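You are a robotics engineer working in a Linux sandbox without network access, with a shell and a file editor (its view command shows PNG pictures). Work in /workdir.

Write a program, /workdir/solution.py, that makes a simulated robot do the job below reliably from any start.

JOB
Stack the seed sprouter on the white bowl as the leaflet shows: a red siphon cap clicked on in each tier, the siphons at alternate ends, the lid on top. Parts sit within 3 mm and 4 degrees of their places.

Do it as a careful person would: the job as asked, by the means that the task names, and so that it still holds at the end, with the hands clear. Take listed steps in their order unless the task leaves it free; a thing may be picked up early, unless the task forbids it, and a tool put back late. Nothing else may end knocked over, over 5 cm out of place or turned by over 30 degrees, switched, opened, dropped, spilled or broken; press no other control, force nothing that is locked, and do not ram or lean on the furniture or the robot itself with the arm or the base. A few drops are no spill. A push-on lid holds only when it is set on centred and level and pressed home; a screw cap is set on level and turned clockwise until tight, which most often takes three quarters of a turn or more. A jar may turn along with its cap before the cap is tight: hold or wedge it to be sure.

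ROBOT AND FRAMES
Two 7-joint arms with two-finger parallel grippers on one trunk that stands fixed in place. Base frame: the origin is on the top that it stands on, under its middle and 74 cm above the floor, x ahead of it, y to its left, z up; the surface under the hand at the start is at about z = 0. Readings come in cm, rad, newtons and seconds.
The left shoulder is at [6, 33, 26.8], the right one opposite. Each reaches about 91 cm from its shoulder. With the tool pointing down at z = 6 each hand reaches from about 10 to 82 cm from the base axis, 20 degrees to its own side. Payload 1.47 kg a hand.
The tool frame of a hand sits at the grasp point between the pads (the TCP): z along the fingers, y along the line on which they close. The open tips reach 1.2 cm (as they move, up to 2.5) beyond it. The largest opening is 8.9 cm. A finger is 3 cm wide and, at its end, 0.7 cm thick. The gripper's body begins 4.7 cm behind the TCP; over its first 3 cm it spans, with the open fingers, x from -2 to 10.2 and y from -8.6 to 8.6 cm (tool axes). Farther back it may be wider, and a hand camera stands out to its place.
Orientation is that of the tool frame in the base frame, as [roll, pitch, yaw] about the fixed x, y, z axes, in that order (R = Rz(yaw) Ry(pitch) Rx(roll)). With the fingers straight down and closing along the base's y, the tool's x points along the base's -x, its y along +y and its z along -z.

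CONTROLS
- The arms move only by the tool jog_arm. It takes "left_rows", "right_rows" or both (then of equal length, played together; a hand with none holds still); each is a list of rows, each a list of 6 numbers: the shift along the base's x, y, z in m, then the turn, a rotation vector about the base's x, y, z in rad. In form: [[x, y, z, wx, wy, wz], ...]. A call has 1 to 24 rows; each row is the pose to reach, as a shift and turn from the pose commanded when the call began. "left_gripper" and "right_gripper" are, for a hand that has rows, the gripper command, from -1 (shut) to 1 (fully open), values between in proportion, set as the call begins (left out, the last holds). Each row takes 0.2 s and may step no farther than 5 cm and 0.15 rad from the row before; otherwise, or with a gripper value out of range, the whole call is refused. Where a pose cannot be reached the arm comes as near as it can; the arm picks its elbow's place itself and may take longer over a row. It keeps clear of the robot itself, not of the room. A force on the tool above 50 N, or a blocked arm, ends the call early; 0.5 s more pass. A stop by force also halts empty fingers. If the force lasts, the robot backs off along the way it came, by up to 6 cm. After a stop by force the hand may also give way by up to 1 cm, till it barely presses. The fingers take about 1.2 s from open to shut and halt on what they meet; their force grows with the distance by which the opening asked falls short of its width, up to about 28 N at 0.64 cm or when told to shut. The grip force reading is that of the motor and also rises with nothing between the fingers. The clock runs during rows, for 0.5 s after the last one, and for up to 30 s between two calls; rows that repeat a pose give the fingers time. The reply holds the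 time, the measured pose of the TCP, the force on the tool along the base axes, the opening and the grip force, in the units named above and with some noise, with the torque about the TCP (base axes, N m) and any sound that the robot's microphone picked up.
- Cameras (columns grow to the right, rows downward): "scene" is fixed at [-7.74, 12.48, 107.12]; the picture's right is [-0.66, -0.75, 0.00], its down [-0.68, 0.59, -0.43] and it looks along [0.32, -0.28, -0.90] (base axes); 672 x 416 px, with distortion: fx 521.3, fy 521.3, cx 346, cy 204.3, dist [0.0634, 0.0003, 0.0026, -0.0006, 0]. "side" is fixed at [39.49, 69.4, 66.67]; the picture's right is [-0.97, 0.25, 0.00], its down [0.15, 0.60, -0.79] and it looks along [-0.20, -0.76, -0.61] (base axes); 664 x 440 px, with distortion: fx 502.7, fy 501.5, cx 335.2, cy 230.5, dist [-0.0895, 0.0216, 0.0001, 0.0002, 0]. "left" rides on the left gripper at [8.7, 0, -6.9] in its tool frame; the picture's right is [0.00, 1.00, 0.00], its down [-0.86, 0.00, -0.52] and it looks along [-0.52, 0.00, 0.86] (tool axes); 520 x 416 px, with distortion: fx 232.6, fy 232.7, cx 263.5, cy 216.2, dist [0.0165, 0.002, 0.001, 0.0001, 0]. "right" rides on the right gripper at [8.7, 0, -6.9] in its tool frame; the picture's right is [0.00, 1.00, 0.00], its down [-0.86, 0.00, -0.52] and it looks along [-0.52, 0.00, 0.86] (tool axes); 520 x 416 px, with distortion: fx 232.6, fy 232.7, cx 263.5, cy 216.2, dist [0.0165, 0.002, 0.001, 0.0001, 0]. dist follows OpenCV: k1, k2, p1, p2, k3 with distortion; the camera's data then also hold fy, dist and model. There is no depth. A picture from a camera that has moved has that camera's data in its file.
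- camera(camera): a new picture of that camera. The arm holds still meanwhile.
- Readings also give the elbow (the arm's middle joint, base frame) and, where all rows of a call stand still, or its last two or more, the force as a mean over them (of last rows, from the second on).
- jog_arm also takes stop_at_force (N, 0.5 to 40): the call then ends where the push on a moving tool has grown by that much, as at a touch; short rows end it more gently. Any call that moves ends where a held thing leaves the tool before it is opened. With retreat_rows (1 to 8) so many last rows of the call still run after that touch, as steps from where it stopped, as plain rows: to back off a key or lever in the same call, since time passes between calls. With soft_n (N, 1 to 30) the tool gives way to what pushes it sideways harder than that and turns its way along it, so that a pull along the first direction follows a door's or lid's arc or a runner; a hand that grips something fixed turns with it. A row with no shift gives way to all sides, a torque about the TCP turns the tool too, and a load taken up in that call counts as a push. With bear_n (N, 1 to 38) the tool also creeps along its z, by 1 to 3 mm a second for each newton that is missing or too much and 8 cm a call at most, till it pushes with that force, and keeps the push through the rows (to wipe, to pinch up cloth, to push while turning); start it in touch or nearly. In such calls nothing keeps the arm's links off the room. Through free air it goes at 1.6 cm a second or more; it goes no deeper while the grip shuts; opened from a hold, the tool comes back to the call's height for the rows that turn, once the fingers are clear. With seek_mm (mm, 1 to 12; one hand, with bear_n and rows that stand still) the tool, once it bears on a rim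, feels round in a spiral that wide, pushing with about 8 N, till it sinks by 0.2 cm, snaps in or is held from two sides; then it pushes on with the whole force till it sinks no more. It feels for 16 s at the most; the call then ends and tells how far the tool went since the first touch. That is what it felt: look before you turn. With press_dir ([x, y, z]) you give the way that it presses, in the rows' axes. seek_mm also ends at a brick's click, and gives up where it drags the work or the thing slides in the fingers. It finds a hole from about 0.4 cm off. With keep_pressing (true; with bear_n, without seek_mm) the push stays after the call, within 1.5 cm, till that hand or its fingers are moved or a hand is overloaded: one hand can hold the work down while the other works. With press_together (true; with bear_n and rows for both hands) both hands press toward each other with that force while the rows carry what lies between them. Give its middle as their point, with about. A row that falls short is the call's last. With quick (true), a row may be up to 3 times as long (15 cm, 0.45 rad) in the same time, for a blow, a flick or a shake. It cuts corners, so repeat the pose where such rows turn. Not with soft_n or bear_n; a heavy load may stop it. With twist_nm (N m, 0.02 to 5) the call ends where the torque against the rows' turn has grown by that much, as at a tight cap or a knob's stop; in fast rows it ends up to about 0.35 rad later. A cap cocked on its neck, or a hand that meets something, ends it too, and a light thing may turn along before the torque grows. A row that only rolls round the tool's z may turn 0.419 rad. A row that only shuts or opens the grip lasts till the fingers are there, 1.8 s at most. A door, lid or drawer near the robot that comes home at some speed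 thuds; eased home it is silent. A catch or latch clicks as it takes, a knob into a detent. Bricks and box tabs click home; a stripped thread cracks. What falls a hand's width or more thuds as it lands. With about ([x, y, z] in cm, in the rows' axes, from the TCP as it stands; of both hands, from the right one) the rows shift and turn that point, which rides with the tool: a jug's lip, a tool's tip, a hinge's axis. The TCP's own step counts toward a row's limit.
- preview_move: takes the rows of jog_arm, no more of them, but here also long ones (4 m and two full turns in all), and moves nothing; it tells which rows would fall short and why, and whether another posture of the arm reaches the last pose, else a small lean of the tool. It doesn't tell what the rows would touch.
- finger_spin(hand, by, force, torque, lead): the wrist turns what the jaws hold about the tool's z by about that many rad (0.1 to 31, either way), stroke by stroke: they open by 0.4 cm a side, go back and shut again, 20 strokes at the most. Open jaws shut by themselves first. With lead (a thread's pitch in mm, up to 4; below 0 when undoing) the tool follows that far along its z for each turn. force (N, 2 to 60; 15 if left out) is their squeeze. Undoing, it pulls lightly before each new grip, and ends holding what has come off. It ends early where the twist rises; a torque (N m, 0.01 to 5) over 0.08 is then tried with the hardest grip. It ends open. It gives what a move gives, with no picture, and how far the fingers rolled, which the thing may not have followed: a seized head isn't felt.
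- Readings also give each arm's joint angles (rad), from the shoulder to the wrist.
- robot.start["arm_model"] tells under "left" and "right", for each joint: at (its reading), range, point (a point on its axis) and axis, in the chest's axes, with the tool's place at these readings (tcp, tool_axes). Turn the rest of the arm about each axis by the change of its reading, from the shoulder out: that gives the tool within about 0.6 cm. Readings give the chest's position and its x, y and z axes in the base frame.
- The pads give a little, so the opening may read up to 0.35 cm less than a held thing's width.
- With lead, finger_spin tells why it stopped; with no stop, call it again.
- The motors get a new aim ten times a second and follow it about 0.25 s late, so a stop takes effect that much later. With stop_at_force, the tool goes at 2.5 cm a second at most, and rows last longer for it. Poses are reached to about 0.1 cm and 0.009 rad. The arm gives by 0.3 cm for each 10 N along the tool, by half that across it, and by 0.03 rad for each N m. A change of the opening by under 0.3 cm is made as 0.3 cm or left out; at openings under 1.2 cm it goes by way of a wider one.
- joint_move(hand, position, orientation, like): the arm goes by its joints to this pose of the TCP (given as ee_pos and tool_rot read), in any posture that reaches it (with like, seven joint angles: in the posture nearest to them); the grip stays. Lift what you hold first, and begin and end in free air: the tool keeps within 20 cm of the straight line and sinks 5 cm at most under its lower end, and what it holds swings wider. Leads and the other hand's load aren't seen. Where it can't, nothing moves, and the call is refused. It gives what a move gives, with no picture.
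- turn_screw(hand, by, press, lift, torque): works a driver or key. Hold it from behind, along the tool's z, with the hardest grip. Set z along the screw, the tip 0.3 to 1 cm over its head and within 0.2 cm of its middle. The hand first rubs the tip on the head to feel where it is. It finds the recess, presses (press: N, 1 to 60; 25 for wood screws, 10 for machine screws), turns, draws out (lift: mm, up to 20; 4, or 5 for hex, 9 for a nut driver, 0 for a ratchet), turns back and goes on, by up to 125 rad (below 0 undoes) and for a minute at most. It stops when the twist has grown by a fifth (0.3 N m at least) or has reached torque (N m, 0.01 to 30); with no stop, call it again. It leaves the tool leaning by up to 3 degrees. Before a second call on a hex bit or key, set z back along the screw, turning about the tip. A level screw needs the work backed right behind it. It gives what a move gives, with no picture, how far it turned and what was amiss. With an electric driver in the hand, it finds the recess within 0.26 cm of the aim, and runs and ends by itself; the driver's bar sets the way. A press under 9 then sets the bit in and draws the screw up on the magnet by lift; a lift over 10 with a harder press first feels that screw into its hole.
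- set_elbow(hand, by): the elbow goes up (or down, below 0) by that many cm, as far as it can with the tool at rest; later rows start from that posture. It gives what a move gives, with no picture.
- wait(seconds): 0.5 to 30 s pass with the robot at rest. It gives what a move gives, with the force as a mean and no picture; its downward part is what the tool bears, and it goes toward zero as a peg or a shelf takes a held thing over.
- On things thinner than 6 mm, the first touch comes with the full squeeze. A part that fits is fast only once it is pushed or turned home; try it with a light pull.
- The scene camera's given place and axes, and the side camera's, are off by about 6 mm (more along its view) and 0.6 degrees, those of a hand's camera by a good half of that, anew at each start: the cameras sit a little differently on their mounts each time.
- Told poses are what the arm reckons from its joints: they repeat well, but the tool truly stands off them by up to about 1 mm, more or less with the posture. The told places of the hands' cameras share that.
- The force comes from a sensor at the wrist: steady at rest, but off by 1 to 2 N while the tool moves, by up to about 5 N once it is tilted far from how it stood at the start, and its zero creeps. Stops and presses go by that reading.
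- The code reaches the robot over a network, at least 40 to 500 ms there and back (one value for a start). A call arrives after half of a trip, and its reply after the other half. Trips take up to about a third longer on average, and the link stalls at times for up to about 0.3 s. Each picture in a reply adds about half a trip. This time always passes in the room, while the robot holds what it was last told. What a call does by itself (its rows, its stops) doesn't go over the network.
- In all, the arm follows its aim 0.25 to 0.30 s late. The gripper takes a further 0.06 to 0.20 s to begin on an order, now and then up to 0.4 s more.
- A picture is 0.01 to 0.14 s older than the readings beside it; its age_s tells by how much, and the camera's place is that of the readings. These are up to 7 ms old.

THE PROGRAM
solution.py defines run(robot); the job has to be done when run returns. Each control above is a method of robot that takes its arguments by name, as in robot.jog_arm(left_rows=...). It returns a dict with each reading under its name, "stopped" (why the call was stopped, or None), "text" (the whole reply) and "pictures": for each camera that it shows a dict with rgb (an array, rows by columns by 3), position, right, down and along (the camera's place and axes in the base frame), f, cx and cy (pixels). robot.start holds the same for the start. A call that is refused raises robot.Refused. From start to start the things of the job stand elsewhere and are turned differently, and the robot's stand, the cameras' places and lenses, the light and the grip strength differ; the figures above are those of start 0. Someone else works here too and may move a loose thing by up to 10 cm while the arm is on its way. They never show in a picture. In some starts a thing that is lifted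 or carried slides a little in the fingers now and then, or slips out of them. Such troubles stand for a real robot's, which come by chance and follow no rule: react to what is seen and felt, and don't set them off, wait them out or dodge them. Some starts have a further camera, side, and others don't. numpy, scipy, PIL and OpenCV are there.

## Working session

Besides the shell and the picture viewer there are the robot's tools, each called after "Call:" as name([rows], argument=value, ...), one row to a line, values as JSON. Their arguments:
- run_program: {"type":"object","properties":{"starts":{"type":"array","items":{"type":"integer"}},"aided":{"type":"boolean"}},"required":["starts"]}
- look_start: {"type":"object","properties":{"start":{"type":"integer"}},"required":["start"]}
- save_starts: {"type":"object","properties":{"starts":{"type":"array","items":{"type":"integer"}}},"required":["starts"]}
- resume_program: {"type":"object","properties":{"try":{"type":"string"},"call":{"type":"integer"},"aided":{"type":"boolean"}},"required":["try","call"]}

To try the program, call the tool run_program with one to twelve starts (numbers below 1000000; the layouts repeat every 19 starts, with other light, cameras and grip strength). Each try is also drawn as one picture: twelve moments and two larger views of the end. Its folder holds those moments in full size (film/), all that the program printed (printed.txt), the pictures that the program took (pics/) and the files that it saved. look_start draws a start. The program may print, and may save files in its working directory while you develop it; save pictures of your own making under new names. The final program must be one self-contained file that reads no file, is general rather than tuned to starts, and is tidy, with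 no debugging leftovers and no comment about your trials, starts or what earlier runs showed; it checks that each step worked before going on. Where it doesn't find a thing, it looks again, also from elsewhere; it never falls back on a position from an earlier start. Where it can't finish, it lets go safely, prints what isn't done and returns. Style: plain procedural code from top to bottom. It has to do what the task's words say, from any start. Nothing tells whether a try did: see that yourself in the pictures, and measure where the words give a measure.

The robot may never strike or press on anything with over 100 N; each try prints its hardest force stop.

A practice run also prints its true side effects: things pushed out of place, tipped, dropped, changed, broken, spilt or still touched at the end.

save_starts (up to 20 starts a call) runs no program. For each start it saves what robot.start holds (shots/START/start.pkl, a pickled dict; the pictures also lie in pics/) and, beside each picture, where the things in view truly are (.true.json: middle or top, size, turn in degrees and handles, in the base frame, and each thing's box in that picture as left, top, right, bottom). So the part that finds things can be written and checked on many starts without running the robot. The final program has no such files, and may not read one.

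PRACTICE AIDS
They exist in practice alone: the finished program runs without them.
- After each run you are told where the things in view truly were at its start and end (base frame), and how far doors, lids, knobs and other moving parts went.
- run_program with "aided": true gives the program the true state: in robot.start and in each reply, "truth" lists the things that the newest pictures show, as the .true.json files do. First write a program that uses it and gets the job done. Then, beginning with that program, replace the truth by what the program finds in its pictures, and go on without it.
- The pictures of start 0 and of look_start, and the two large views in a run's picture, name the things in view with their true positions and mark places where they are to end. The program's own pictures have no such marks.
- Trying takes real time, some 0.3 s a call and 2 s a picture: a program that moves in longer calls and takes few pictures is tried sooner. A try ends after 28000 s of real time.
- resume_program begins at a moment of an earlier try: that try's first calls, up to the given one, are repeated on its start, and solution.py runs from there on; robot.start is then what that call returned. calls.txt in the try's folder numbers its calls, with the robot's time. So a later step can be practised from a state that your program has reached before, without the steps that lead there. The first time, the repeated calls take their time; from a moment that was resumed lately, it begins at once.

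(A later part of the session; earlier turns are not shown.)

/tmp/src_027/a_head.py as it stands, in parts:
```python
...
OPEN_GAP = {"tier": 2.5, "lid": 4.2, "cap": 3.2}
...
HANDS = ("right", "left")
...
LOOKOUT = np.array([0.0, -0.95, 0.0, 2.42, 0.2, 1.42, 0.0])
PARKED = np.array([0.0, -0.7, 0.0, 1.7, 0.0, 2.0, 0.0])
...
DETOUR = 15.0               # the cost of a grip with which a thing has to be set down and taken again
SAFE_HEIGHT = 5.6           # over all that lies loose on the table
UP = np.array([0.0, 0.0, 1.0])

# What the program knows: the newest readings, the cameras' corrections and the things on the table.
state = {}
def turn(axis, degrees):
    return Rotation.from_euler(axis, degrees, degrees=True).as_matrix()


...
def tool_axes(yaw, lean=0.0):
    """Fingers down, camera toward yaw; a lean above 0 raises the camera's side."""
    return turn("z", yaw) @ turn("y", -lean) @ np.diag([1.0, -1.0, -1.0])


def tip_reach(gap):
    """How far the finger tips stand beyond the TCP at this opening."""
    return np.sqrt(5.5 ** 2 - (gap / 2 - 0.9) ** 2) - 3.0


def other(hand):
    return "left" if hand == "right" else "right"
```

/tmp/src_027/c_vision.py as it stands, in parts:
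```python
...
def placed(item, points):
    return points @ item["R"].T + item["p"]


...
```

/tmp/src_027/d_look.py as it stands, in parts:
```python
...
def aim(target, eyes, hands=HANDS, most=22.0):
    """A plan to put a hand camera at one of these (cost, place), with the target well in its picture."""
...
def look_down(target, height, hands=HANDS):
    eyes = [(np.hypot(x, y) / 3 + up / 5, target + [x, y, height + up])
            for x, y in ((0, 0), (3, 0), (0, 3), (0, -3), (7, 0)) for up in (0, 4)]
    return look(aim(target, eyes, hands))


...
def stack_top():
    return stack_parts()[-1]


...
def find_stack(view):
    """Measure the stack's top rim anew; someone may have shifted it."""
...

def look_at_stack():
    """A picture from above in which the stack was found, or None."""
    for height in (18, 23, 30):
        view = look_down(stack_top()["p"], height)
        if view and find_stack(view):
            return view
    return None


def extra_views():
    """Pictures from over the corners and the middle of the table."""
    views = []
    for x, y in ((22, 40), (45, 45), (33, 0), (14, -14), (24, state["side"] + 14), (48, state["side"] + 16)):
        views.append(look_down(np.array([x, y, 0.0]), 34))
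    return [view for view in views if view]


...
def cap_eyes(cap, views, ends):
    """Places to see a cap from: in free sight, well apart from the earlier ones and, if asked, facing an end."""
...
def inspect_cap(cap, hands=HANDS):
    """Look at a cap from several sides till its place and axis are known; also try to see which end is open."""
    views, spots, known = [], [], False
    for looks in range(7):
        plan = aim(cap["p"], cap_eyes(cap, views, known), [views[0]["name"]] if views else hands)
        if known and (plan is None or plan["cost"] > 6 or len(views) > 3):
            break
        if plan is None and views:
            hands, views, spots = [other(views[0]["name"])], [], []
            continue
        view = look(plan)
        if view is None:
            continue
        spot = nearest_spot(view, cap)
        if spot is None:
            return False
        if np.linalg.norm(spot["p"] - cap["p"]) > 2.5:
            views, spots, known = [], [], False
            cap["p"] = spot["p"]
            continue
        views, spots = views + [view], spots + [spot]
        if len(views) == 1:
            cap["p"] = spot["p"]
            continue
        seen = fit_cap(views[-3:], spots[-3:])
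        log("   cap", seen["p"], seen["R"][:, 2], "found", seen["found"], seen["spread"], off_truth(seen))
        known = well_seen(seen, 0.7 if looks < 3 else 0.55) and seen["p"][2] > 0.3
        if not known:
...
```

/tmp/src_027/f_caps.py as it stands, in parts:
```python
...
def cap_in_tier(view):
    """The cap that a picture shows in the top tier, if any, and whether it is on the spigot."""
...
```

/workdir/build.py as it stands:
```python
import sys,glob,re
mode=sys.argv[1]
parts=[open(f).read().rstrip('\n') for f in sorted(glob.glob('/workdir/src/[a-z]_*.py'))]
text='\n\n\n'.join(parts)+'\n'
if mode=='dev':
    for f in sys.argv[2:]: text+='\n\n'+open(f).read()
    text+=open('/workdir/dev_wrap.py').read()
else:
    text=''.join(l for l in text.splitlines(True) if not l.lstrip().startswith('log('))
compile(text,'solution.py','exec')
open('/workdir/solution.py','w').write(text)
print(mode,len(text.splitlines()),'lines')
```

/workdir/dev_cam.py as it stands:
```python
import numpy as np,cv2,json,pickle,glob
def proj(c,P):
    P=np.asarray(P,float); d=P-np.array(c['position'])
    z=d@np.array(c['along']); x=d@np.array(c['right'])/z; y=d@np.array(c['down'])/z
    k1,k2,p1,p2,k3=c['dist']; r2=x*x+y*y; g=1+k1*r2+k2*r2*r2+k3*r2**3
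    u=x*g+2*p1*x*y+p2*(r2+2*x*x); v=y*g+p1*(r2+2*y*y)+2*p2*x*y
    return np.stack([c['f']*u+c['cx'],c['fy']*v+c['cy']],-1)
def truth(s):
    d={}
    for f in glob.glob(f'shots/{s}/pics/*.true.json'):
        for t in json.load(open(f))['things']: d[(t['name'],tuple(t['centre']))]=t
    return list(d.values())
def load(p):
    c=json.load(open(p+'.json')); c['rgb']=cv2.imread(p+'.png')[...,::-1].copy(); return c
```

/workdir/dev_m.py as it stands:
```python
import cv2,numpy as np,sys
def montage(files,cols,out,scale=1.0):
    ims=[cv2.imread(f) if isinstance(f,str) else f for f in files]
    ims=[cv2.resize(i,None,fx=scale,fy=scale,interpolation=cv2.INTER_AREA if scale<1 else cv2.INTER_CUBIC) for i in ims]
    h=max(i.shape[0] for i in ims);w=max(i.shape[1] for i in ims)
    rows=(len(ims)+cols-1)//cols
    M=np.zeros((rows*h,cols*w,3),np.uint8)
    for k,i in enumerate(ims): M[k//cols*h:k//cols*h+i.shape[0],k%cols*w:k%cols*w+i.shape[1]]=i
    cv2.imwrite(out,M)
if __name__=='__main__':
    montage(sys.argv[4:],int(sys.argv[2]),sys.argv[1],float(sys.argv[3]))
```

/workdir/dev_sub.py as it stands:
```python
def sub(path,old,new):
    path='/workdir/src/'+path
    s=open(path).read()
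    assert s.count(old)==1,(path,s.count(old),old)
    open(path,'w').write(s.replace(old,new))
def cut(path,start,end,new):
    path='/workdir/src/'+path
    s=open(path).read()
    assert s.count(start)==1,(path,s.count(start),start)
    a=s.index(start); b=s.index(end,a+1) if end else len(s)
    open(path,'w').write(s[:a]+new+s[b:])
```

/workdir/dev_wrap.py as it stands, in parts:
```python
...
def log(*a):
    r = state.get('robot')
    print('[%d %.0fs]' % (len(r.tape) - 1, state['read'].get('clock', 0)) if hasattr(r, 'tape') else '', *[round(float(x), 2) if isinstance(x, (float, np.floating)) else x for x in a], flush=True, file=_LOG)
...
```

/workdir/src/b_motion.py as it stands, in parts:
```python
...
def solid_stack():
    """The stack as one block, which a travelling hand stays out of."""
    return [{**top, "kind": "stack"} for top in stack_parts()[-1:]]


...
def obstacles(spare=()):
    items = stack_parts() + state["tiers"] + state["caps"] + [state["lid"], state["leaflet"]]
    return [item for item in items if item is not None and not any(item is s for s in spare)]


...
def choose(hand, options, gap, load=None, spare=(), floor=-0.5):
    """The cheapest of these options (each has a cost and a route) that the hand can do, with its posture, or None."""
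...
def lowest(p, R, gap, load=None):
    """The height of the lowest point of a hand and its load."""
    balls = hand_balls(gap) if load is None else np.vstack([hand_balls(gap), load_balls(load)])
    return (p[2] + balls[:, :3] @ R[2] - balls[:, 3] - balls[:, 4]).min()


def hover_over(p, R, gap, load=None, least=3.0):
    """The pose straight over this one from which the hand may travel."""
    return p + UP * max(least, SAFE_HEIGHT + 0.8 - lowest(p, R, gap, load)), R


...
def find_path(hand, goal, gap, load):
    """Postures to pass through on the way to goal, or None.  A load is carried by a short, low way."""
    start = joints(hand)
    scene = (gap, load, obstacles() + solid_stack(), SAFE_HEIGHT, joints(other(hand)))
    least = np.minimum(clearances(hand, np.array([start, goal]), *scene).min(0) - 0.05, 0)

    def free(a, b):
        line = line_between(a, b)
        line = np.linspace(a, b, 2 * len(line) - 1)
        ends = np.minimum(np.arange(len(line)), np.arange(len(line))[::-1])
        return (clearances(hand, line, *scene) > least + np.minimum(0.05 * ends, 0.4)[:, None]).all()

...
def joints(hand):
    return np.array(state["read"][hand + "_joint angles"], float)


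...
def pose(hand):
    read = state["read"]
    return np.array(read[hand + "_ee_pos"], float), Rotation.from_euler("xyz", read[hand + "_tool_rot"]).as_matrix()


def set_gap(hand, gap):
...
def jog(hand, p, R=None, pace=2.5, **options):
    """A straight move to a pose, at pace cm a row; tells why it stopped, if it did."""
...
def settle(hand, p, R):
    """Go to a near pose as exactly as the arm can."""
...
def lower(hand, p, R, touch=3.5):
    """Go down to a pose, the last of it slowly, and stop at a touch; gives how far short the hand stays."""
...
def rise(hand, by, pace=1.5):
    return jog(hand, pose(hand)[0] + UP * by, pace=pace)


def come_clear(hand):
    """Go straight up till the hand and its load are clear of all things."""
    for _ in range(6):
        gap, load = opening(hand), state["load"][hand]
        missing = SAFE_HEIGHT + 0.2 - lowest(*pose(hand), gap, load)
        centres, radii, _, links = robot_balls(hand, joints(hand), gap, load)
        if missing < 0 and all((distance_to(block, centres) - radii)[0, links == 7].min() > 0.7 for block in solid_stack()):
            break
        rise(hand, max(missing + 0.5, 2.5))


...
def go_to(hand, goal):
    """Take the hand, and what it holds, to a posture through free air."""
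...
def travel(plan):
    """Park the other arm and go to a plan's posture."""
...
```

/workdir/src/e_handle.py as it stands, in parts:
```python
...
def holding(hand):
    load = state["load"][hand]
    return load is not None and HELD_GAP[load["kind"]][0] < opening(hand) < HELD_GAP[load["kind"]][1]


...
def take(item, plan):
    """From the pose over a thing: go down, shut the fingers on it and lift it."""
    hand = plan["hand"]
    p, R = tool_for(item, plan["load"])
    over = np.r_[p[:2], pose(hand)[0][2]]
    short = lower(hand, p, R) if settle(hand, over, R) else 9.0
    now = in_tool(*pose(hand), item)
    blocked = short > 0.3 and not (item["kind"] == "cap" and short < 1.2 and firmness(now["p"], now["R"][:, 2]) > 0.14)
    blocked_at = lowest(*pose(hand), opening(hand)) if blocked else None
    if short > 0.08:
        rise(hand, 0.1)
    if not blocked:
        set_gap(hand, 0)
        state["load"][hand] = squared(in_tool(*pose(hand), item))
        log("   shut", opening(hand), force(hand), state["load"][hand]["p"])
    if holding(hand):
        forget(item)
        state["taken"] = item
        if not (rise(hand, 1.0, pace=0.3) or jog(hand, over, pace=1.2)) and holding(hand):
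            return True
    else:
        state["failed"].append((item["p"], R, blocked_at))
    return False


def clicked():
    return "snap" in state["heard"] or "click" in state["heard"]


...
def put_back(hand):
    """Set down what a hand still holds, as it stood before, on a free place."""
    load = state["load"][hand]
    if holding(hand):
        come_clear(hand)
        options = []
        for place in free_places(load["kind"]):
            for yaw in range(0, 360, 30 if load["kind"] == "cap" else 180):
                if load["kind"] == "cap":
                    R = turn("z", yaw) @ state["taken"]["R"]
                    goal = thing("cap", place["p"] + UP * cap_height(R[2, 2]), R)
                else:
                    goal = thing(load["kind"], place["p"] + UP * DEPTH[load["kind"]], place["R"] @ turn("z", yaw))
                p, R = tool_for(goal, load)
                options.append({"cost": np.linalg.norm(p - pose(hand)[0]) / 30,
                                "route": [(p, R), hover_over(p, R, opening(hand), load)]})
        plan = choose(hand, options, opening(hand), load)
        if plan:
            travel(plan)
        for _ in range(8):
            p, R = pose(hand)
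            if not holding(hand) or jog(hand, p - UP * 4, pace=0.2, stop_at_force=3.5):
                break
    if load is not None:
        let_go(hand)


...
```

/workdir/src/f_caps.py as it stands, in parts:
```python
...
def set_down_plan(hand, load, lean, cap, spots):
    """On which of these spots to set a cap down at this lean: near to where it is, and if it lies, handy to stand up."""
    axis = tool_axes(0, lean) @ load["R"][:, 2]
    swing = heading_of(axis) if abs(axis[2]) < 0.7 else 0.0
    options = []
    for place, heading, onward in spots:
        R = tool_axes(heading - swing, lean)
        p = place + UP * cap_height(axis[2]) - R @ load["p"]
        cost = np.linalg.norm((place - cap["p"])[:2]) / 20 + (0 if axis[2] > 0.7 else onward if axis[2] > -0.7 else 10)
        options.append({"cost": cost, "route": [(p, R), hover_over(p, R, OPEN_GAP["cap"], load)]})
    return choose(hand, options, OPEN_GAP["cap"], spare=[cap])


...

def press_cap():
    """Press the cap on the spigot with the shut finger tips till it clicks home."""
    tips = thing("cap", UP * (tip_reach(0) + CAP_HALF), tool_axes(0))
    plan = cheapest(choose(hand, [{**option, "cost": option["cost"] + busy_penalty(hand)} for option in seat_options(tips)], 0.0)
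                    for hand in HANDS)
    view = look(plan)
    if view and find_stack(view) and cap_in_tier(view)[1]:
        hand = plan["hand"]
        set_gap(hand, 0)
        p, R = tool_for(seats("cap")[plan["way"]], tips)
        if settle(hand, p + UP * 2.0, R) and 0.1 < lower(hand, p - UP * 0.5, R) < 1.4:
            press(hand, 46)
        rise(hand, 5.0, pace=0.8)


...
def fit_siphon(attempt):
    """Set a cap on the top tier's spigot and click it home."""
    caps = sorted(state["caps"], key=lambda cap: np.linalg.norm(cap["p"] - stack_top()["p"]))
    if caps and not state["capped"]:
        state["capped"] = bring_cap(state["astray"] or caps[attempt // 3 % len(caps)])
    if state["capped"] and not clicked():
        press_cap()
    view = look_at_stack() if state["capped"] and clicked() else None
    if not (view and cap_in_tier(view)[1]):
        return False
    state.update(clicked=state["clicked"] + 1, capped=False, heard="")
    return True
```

```bash
cd /workdir && head -30 dev_sph.py; ls -la ex*.py; grep -n "preview" ex*.py lib*.py | head
```

```text
import sys
from dev_cam import *
from dev_m import montage
from scipy.spatial.transform import Rotation as Rot
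SIGN={'left':-1.0,'right':1.0}
BASE={'left':np.array([6.,33,26.8]),'right':np.array([6.,-33,26.8])}
LINK=np.array([[0,0,0],[0,0,0],[0,0,29.3],[5.25,0,0],[-7.75,0,34.25],[0,0,0],[-7.6,0,9.7]])
def frames(h,q):
    R=np.eye(3);p=BASE[h];F=[]
    for i in range(7):
        p=p+R@LINK[i]; R=R@(Rot.from_euler('z',q[i]*SIGN[h]) if i%2==0 else Rot.from_euler('y',q[i])).as_matrix(); F.append((p,R))
    return F
B=[(0,0,0,-22,4.8),(0,0,0,-15,4.6),(0,0,0,-8,4.8),(0,0,0,0,5),
(1,0,7.5,0,5),(1,0,7.5,6,4.6),(1,0,7.5,12,5),(1,0,0,12,5),(1,0,0,18,4.6),
(2,2,0,-6,5),(2,5.25,0,0,5),
(3,0,-7.5,0,4.8),(3,-7.75,-7.5,7.75,4.8),(3,-7.75,0,8,4.8),(3,-7.75,0,14,4.2),
(4,0,0,-15,4.2),(4,0,-3,-10,3.6),(4,0,-7,-5,3.4),(4,0,-7,0,4),
(5,0,0,0,4.2),(5,-7.6,0,-3,4.6),(5,-7.6,0,4,4.2)]
ims=[]
for s,cam in eval(sys.argv[1]):
    st=pickle.load(open(f'shots/{s}/start.pkl','rb')); c=st['pictures'][cam]
    im=cv2.resize(c['rgb'][...,::-1].copy(),None,fx=1.4,fy=1.4)
    for h in SIGN:
        F=frames(h,st[h+'_joint angles'])
        for i,x,y,z,r in B:
            P=F[i][0]+F[i][1]@[x,y*(SIGN[h] if len(sys.argv)>2 else 1),z]; d=(P-c['position'])@c['along']
            if d>10:
                u=proj(c,P)*1.4
                if abs(u).max()<2000: cv2.circle(im,(int(u[0]),int(u[1])),int(1.4*c['f']*r/d),[(255,0,0),(0,0,255),(0,160,0),(255,0,255),(0,200,255),(255,255,0)][i],1)
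    ims.append(im)
-rw-r--r-- 1 agent agent  725 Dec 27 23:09 ex1.py
-rw-r--r-- 1 agent agent 1012 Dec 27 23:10 ex2.py
-rw-r--r-- 1 agent agent  905 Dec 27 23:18 ex3.py
-rw-r--r-- 1 agent agent 1574 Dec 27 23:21 ex4.py
-rw-r--r-- 1 agent agent 1417 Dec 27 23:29 ex5.py
-rw-r--r-- 1 agent agent  459 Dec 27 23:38 ex6.py
-rw-r--r-- 1 agent agent 2600 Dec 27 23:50 ex7.py
-rw-r--r-- 1 agent agent 1178 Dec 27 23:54 ex8.py
-rw-r--r-- 1 agent agent 1616 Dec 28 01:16 ex9.py
-rw-r--r-- 1 agent agent 3245 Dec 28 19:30 ex_fault.py
-rw-r--r-- 1 agent agent 1648 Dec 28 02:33 ex_up.py
ex9.py:19:            r=robot.preview_move(**{h+'_rows':rows})
```

```bash
cd /workdir && cat ex9.py; cat ex_fault.py; cat dev_cov.py | head -40
```

```text
def run(robot):
    state.update(robot=robot, read=dict(robot.start), wood={}, mount={hand: np.zeros(6) for hand in HANDS},
                 load={hand: None for hand in HANDS}, bowl=None, leaflet=None, lid=None, tiers=[], caps=[],
                 level=0, clicked=0, capped=False, dot=0.0, heard="", astray=None, taken=None, places=[], failed=[],
                 unreached={hand: [] for hand in HANDS}, front=62.0, side=-60.0)
    def gaps(h):
        C,rad,_,L=robot_balls(h,joints(h),opening(h)); C=C[0]
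        O,orad,_,OL=robot_balls(other(h),joints(other(h)),opening(other(h))); O=O[0]
        D=cdist(C,O)-rad[:,None]-orad; S=(cdist(C,C)-rad[:,None]-rad)[L<=1][:,L>=4]
        return 'other %.1f %s self %.1f %s'%(D.min(),np.unravel_index(D.argmin(),D.shape),S.min(),np.unravel_index(S.argmin(),S.shape))
    for h in HANDS*2: go_to(h,LOOKOUT)
    for h in ('left','right'):
        go_to(other(h),LOOKOUT); go_to(other(h),PARKED); set_gap(h,3.2)
        for yaw,lean in ((0,0),(90,0),(180,0),(-90,0),(180,-30),(0,30),(0,45)):
            R=tool_axes(yaw,lean); p=np.array([28.,-35,12])
            plan=choose(h,[{'cost':0,'route':[(p,R)]}],3.2)
            if not plan or not go_to(h,plan['posture']): log('no',h,yaw,lean); continue
            rows=[[-0.008*(k+1),0,0,0,0,0] for k in range(24)]
            r=robot.preview_move(**{h+'_rows':rows})
            log(h,yaw,lean,r['text'][:400])
            st=call('jog_arm',**{h+'_rows':rows})
            log('  ->',pose(h)[0],angle_between(pose(h)[1],R),joints(h),gaps(h),st['stopped'],force(h),st['text'][:200].replace('\n','|'))
            jog(h,p,R)
# ---- fault injection (development only)
_F = {}
def _plan_faults():
    if _F: return
    seed = int(abs(np.sum(state['robot'].start['left_ee_pos']) * 1000 + np.sum(state['robot'].start['right_ee_pos']) * 7777)) % 100000
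    rng = np.random.default_rng(seed)
    _F.update(rng=rng, done=set(), count=0)
    _F['drop'] = {('tier', int(rng.integers(3))): rng.choice(['hover', 'transit', 'over', 'lean']),
                  ('lid', 3): rng.choice(['lift', 'transit', 'lean', 'over']),
                  ('cap', int(rng.integers(1, 4))): rng.choice(['transit', 'look'])}
    log('FAULTS', _F['drop'])
def _due(hand, phase):
    _plan_faults()
    load = state['load'][hand]
    if load is None: return False
    key = (load['kind'], state['level'])
    return key not in _F['done'] and _F['drop'].get(key) == phase and (key[0] != 'cap' or _F.get('seating'))
def _drop(hand, phase):
    if not _due(hand, phase): return
    _F['done'].add((state['load'][hand]['kind'], state['level']))
    log('FAULT drop', state['load'][hand]['kind'], phase, held(hand)['p'])
    call('jog_arm', **{hand + '_rows': [[0.0] * 6], hand + '_gripper': float(2 * (opening(hand) + 1.3) / WIDE - 1)})
    call('jog_arm', **{hand + '_rows': [[0.0] * 6], hand + '_gripper': -1.0})
    log('   after drop', opening(hand))
_rise = rise
def rise(hand, by, pace=1.5):
    r = _rise(hand, by, pace)
    if by == 1.0: _drop(hand, 'lift')
    return r
_joint_line = joint_line
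def joint_line(hand, line):
    if _due(hand, 'hover'): _drop(hand, 'hover')
    if _due(hand, 'transit') and len(line) > 8:
        k = int(len(line) * _F['rng'].uniform(0.3, 0.8))
        if not _joint_line(hand, line[:k + 1]): return False
        _drop(hand, 'transit')
        return _joint_line(hand, line[k:])
    return _joint_line(hand, line)
_find_stack = find_stack
def find_stack(view):
    r = _find_stack(view)
    _drop(view['name'], 'look')
    return r
_check_load = check_load
def check_load(hand, view):
    r = _check_load(hand, view)
    _drop(hand, 'over')
    return r
_settle = settle
def settle(hand, p, R):
    r = _settle(hand, p, R)
    if _F.get('nesting') == 2: _drop(hand, 'low')
    return r
_bring = bring_to_stack
def bring_to_stack(hand):
    _plan_faults()
    _F['seating'] = True; _F['nesting'] = 1
    seat = _bring(hand)
    _F['seating'] = False; _F['nesting'] = 2
    key = ('aim', state['level'])
    if seat is not None and seat['kind'] == 'cap' and key not in _F['done']:
        _F['done'].add(key)
        a = _F['rng'].uniform(0, 6.28); d = _F['rng'].uniform(0.05, 0.25)
        seat['p'] = seat['p'] + d * np.array([np.cos(a), np.sin(a), 0])
        log('FAULT aim', d, np.degrees(a))
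    return seat
_let_go = let_go
def let_go(hand):
    _F['nesting'] = 0
    return _let_go(hand)
_take = take
def take(item, plan):
    _F['nesting'] = 0
    return _take(item, plan)
_grips = tray_grips
def tray_grips(item):
    _plan_faults()
    options = _grips(item)
    key = (item['kind'], state['level'])
    if _F['drop'].get(key) == 'lean' and _F.setdefault('leans', {}).get(key, 0) < 2:
        _F['leans'][key] = _F['leans'].get(key, 0) + 1
        log('FAULT lean')
        return [o for o in options if abs(o['load']['R'][0, 2]) > 0.2]
    return options
from dev_plan import *
rng=np.random.default_rng(int(sys.argv[1])); N=int(sys.argv[2]); res=[]
for k in range(N):
    s=int(rng.choice([0,8,10,11,17,18,12,9])); setup(s); state.update(failed=[],places=[],clicked=0,astray=None,unreached={'left':[],'right':[]})
    for t in state['tiers']: state['places'].append({**t,'p':t['p']-UP*4})
    state.update(tiers=[],caps=[],level=3); setq('right',LOOKOUT)
    d=rng.uniform(10.3,16); a=np.radians(rng.uniform(-35,80)); tilt=rng.choice([90,90,90,90,0,180,121,59]); z={90:0.85,0:1.1,180:1.1}.get(tilt,1.25)+0.9*(rng.random()<0.3 and tilt%90==0)
    p=np.array([6+d*np.cos(a),-33+d*np.sin(a),z]); yaw=rng.uniform(-180,180)
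    if p[1]<state['side']+8 or distance_to(state['lid'],p)<3: continue
    cap=thing('cap',p,turn('z',yaw)@turn('y',tilt)); state['caps']=[cap]; cap['sure']=True
    pl=cheapest(direct_plan(cap,h) for h in HANDS) or cheapest(regrasp_plan(cap,h) for h in HANDS)
    v1=aim(cap['p'],cap_eyes(cap,[],False))
    res.append(pl is not None)
    if not pl or not v1: print('FAIL' if not pl else 'NOVIEW',s,'d %.1f az %.0f z %.1f tilt %d yaw %.0f rel %.0f'%(d,np.degrees(a),z,tilt,yaw,wrap(yaw-np.degrees(a))),flush=True)
print(np.mean(res),len(res))
```

```bash
cd /workdir && cat > ex10.py <<'E'
def run(robot):
    state.update(robot=robot, read=dict(robot.start), wood={}, mount={hand: np.zeros(6) for hand in HANDS},
                 load={hand: None for hand in HANDS}, bowl=None, leaflet=None, lid=None, tiers=[], caps=[],
                 level=0, clicked=0, capped=False, dot=0.0, heard="", astray=None, taken=None, places=[], failed=[],
                 unreached={hand: [] for hand in HANDS}, front=62.0, side=-60.0)
    for h in HANDS*2: go_to(h,LOOKOUT)
    for h in ('left','right'):
        go_to(other(h),LOOKOUT); go_to(other(h),PARKED); set_gap(h,3.2)
        for name,c in (('base',np.array([6.,-33,0])),('post',np.zeros(3))):
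          for az in ((0,45,80) if name=='base' else (0,-50)):
            for lean,flip in ((60,180),(30,180),(-40,0)):
                way=turn('z',az)[:,0]; R=tool_axes(az+flip,lean); off=-tip_reach(3.2)*R[:,2]
                p=c+way*18+UP*9+off
                plan=choose(h,[{'cost':0,'route':[(p,R)]}],3.2)
                if not plan or not go_to(h,plan['posture']): log('no',h,name,az,lean); continue
                low=c+way*16+UP*(0.2+1.5*abs(R[2,0]))+off-pose(h)[0]
                rows=[np.r_[(low-way*0.5*k)/100,0,0,0].tolist() for k in range(24)]
                r=robot.preview_move(**{h+'_rows':rows})
                log(h,name,az,lean,r['text'][:330].replace('\n','|'))
E
python build.py dev ex10.py
```

```text
dev 2035 lines
```

Call:
run_program(starts=[5], aided=true)

```text
start 5: the program ran to its end; ended at 71 s after 41 calls; force stops 0; side effects: none; picture: runs/029_start5/film.png
truly, at the start (base frame, cm): drip bowl middle [36.8, 4.9, 2.4], turned -73.0 degrees; sprouting tier middle [33.8, 25.0, 2.9], turned 169.0 degrees; sprouting tier middle [44.7, 39.6, 2.9], turned 170.0 degrees; sprouting tier middle [39.9, -12.8, 2.9], turned 0.0 degrees; sprouter lid middle [42.4, -30.6, 2.4], turned 69.0 degrees; siphon cap middle [27.7, -13.4, 2.0], turned -90.0 degrees; siphon cap middle [30.8, -20.3, 1.8], turned 79.0 degrees; siphon cap middle [22.1, -29.7, 0.8], turned 57.0 degrees; sprouter leaflet middle [63.2, 1.0, 13.3], turned -91.0 degrees; siphon board middle [36.9, -19.4, 0.5], turned -90.0 degrees; tray board middle [39.0, 30.6, 0.5], turned -100.0 degrees
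truly, at the end (base frame, cm): drip bowl middle [36.8, 4.9, 2.4], turned -73.0 degrees; sprouting tier middle [33.8, 25.0, 2.9], turned 169.0 degrees; sprouting tier middle [44.7, 39.6, 2.9], turned 170.0 degrees; sprouting tier middle [39.9, -12.8, 2.9], turned 0.0 degrees; sprouter lid middle [42.4, -30.6, 2.4], turned 69.0 degrees; siphon cap middle [27.7, -13.4, 2.0], turned -90.0 degrees; siphon cap middle [30.8, -20.3, 1.8], turned 79.0 degrees; siphon cap middle [22.1, -29.7, 0.8], turned 57.0 degrees; siphon board middle [36.9, -19.4, 0.5], turned -90.0 degrees; tray board middle [39.0, 30.6, 0.5], turned -100.0 degrees; sprouter leaflet middle [63.2, 1.0, 13.3], turned -91.0 degrees
cpu 0.4
```

```bash
cd /workdir && cut -c1-380 runs/029_start5/log.txt
```

```text
[4 11s] no left base 0 60
[4 11s] no left base 0 30
[4 11s] no left base 0 -40
[7 16s] left base 45 60 left hand would fall short: row 18, 19, 20, 21, 22, 23, 24 (row 18: the arm would meet the robot's body; short by 0.4 cm and 0.0 rad; no clear posture reaches the last pose from here)
[10 20s] left base 45 30 left hand would fall short: row 13, 14, 15, 16, 17, 18, 19, 20, 21, 22, 23, 24 (row 13: the arm would meet the robot's body; short by 0.6 cm and 0.0 rad; no clear posture reaches the last pose from here)
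[12 25s] left base 45 -40 left hand would fall short: row 18, 19, 20, 21, 22, 23, 24 (row 18: the arm would meet the robot's body; short by 0.5 cm and 0.0 rad; no clear posture reaches the last pose from here)
[12 25s] no left base 80 60
[12 25s] no left base 80 30
[12 25s] no left base 80 -40
[15 31s] left post 0 60 left hand would fall short: row 22, 23, 24 (row 22: the arm would meet the robot's body; short by 0.4 cm and 0.0 rad; no clear posture reaches the last pose from here)
[17 32s] left post 0 30 left hand would fall short: row 22, 23, 24 (row 22: the arm would meet the robot's body; short by 0.3 cm and 0.0 rad; no clear posture reaches the last pose from here)
[19 36s] left post 0 -40 left hand would fall short: row 23, 24 (row 23: the arm would meet the robot's body; short by 0.8 cm and 0.0 rad; no clear posture reaches the last pose from here)
[22 42s] left post -50 60 left hand would fall short: row 22, 23, 24 (row 22: the arm would meet the robot's body; short by 0.4 cm and 0.0 rad; no clear posture reaches the last pose from here)
[22 42s] no left post -50 30
[26 49s] left post -50 -40 left hand would fall short: row 23, 24 (row 23: the arm would meet the robot's body; short by 0.7 cm and 0.0 rad; no clear posture reaches the last pose from here)
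[30 56s] no right base 0 60
[30 56s] no right base 0 30
[33 59s] right base 0 -40 right hand would fall short: row 17, 18, 19, 20, 21, 22, 23, 24 (row 17: the arm would meet the robot's body; short by 0.4 cm and 0.0 rad; no clear posture reaches the last pose from here)
[33 59s] no right base 45 60
[33 59s] no right base 45 30
[35 61s] right base 45 -40 right hand would fall short: row 18, 19, 20, 21, 22, 23, 24 (row 18: the arm would meet the robot's body; short by 0.6 cm and 0.0 rad; no clear posture reaches the last pose from here)
[35 61s] no right base 80 60
[35 61s] no right base 80 30
[35 61s] no right base 80 -40
[37 65s] right post 0 60 right hand would fall short: row 22, 23, 24 (row 22: the arm would meet the robot's body; short by 0.3 cm and 0.0 rad; no clear posture reaches the last pose from here)
[39 66s] right post 0 30 right hand would fall short: row 23, 24 (row 23: the arm would meet the robot's body; short by 0.8 cm and 0.0 rad; no clear posture reaches the last pose from here)
[41 70s] right post 0 -40 right hand would fall short: row 23, 24 (row 23: the arm would meet the robot's body; short by 0.8 cm and 0.0 rad; no clear posture reaches the last pose from here)
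[41 70s] no right post -50 60
[41 70s] no right post -50 30
[41 70s] no right post -50 -40
```

```bash
cd /workdir && python - <<'E'
from dev_sub import *
# --- low carry
sub('a_head.py','''SAFE_HEIGHT = 5.6           # over all that lies loose on the table
''','''SAFE_HEIGHT = 5.6           # over all that lies loose on the table
LOW_HEIGHT = 3.3            # over the loose caps; a cap is carried no higher than it has to be
''')
sub('b_motion.py','''def hover_over(p, R, gap, load=None, least=3.0):
    """The pose straight over this one from which the hand may travel."""
    return p + UP * max(least, SAFE_HEIGHT + 0.8 - lowest(p, R, gap, load)), R
''','''def travel_height(load):
    return LOW_HEIGHT if load is not None and load["kind"] == "cap" else SAFE_HEIGHT


def hover_over(p, R, gap, load, height=SAFE_HEIGHT):
    """The pose straight over this one from which the hand may travel."""
    return p + UP * max(3.0, height + 0.8 - lowest(p, R, gap, load)), R
''')
sub('b_motion.py','scene = (gap, load, obstacles() + solid_stack(), SAFE_HEIGHT, joints(other(hand)))','scene = (gap, load, obstacles() + solid_stack(), travel_height(load), joints(other(hand)))')
sub('b_motion.py','missing = SAFE_HEIGHT + 0.2 - lowest(*pose(hand), gap, load)','missing = travel_height(load) + 0.2 - lowest(*pose(hand), gap, load)')
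sub('b_motion.py','rise(hand, max(missing + 0.5, 2.5))','rise(hand, max(missing + 0.6, 2.0), pace=1.2)')
sub('b_motion.py','''    for _ in range(6):
        gap, load = opening''','''    for _ in range(8):
        gap, load = opening''')
sub('e_handle.py','''        if not (rise(hand, 1.0, pace=0.3) or jog(hand, over, pace=1.2)) and holding(hand):
            return True
    else:
        state["failed"].append((item["p"], R, blocked_at))
    return False
''','''        rise(hand, 1.0, pace=0.3)
        come_clear(hand)
    else:
        state["failed"].append((item["p"], R, blocked_at))
    return holding(hand)
''')
sub('e_handle.py','''    over = np.r_[p[:2], pose(hand)[0][2]]
    short = lower(hand, p, R) if settle(hand, over, R) else 9.0
''','''    short = lower(hand, p, R) if settle(hand, np.r_[p[:2], pose(hand)[0][2]], R) else 9.0
''')
sub('f_caps.py','''options.append({"cost": cost, "route": [(p, R), hover_over(p, R, OPEN_GAP["cap"], load)]})''','''options.append({"cost": cost, "route": [(p, R), hover_over(p, R, OPEN_GAP["cap"], load, LOW_HEIGHT)]})''')
# --- glare
cut('d_look.py','def look_at_stack():','def extra_views','')
sub('f_caps.py','''def press_cap():''','''def check_cap():
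    """Look for a cap in the top tier, from other sides too, since glare can hide its red; a loose one is noted."""
    for shift in ((0, 0, 0), (0, 7, 0), (0, -7, 0), (0, 0, 10)):
        view = look_down(placed(stack_top(), np.array(shift)), 18)
        if view and find_stack(view):
            cap, state["capped"] = cap_in_tier(view)
            state["astray"] = None if state["capped"] else cap
            if cap:
                return state["capped"]
    return False


def press_cap():''')
sub('f_caps.py','''    if view and find_stack(view) and cap_in_tier(view)[1]:
        hand = plan["hand"]
''','''    if not (view and find_stack(view)):
        return
    cap, on_spigot = cap_in_tier(view)
    if on_spigot or cap is None:
        hand = plan["hand"]
''')
sub('f_caps.py','''    view = look_at_stack() if state["capped"] and clicked() else None
    if not (view and cap_in_tier(view)[1]):
        return False
''','''    if not (state["capped"] and clicked() and check_cap()):
        return False
''')
sub('g_run.py','''        view = look_at_stack()
        if view:
            cap, state["capped"] = cap_in_tier(view)
            state["astray"] = None if state["capped"] else cap
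''','''        check_cap()
''')
sub('d_look.py','''    views, spots, known = [], [], False
    for looks in range(7):
        plan = aim(cap["p"], cap_eyes(cap, views, known), [views[0]["name"]] if views else hands)
''','''    views, spots, missed, known = [], [], [], False
    for looks in range(7):
        plan = aim(cap["p"], cap_eyes(cap, views + missed, known), [views[0]["name"]] if views else hands)
''')
sub('d_look.py','''        if spot is None:
            return False
''','''        if spot is None:
            missed.append(view)
            if len(missed) > 1:
                return False
            continue
''')
E
grep -n "look_at_stack\|hover_over" src/*.py; sed -n '/^def look_down/,/^def nearer/p' src/d_look.py
```

```text
src/b_motion.py:249:def hover_over(p, R, gap, load, height=SAFE_HEIGHT):
src/e_handle.py:27:    return {"cost": cost, "load": load, "gap": gap, "route": [(p, R), hover_over(p, R, gap, load)]}
src/e_handle.py:130:                                "route": [(p, R), hover_over(p, R, opening(hand), load)]})
src/f_caps.py:85:        options.append({"cost": cost, "route": [(p, R), hover_over(p, R, OPEN_GAP["cap"], load, LOW_HEIGHT)]})
src/f_caps.py:97:        routes = [[(p, R), hover_over(p, R, option["gap"], option["load"])] for p, R in poses]
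def look_down(target, height, hands=HANDS):
    eyes = [(np.hypot(x, y) / 3 + up / 5, target + [x, y, height + up])
            for x, y in ((0, 0), (3, 0), (0, 3), (0, -3), (7, 0)) for up in (0, 4)]
    return look(aim(target, eyes, hands))


def nearer_hand(item):
```

```bash
cd /workdir && ls && ls src && wc -l src/* && python build.py dev && python -c "import ast;ast.parse(open('solution.py').read())" && cat build.py
```

```text
build.py
dev_balls.py
dev_c7.py
dev_c8.py
dev_cam.py
dev_capdrops.py
dev_carry.py
dev_cov.py
dev_drift.py
dev_ends.py
dev_ends2.py
dev_ends3.py
dev_env.py
dev_fit0.py
dev_h1.py
dev_h2.py
dev_h3.py
dev_held.py
dev_kin.py
dev_l2.py
dev_leaf.py
dev_leaf2.py
dev_like.py
dev_list.py
dev_log.sh
dev_m.py
dev_near.py
dev_pic.py
dev_plan.py
dev_ref.py
dev_rel.py
dev_set.py
dev_show.py
dev_slips.py
dev_sph.py
dev_sub.py
dev_sum.py
dev_t1.py
dev_tape.py
dev_v1.py
dev_v2.py
dev_v3.py
dev_wrap.py
dev_x.py
ends.pkl
ex1.py
ex10.py
ex2.py
ex3.py
ex4.py
ex5.py
ex6.py
ex7.py
ex8.py
ex9.py
ex_fault.py
ex_up.py
lib0.py
lib1.py
lib2.py
pics
runs
shots
solution.py
src
start0
v
a_head.py
b_motion.py
c_vision.py
d_look.py
e_handle.py
f_caps.py
g_run.py
  127 src/a_head.py
  453 src/b_motion.py
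  426 src/c_vision.py
  283 src/d_look.py
  339 src/e_handle.py
  262 src/f_caps.py
   71 src/g_run.py
 1961 total
dev 2023 lines
import sys,glob,re
mode=sys.argv[1]
parts=[open(f).read().rstrip('\n') for f in sorted(glob.glob('/workdir/src/[a-z]_*.py'))]
text='\n\n\n'.join(parts)+'\n'
if mode=='dev':
    for f in sys.argv[2:]: text+='\n\n'+open(f).read()
    text+=open('/workdir/dev_wrap.py').read()
else:
    text=''.join(l for l in text.splitlines(True) if not l.lstrip().startswith('log('))
compile(text,'solution.py','exec')
open('/workdir/solution.py','w').write(text)
print(mode,len(text.splitlines()),'lines')
```

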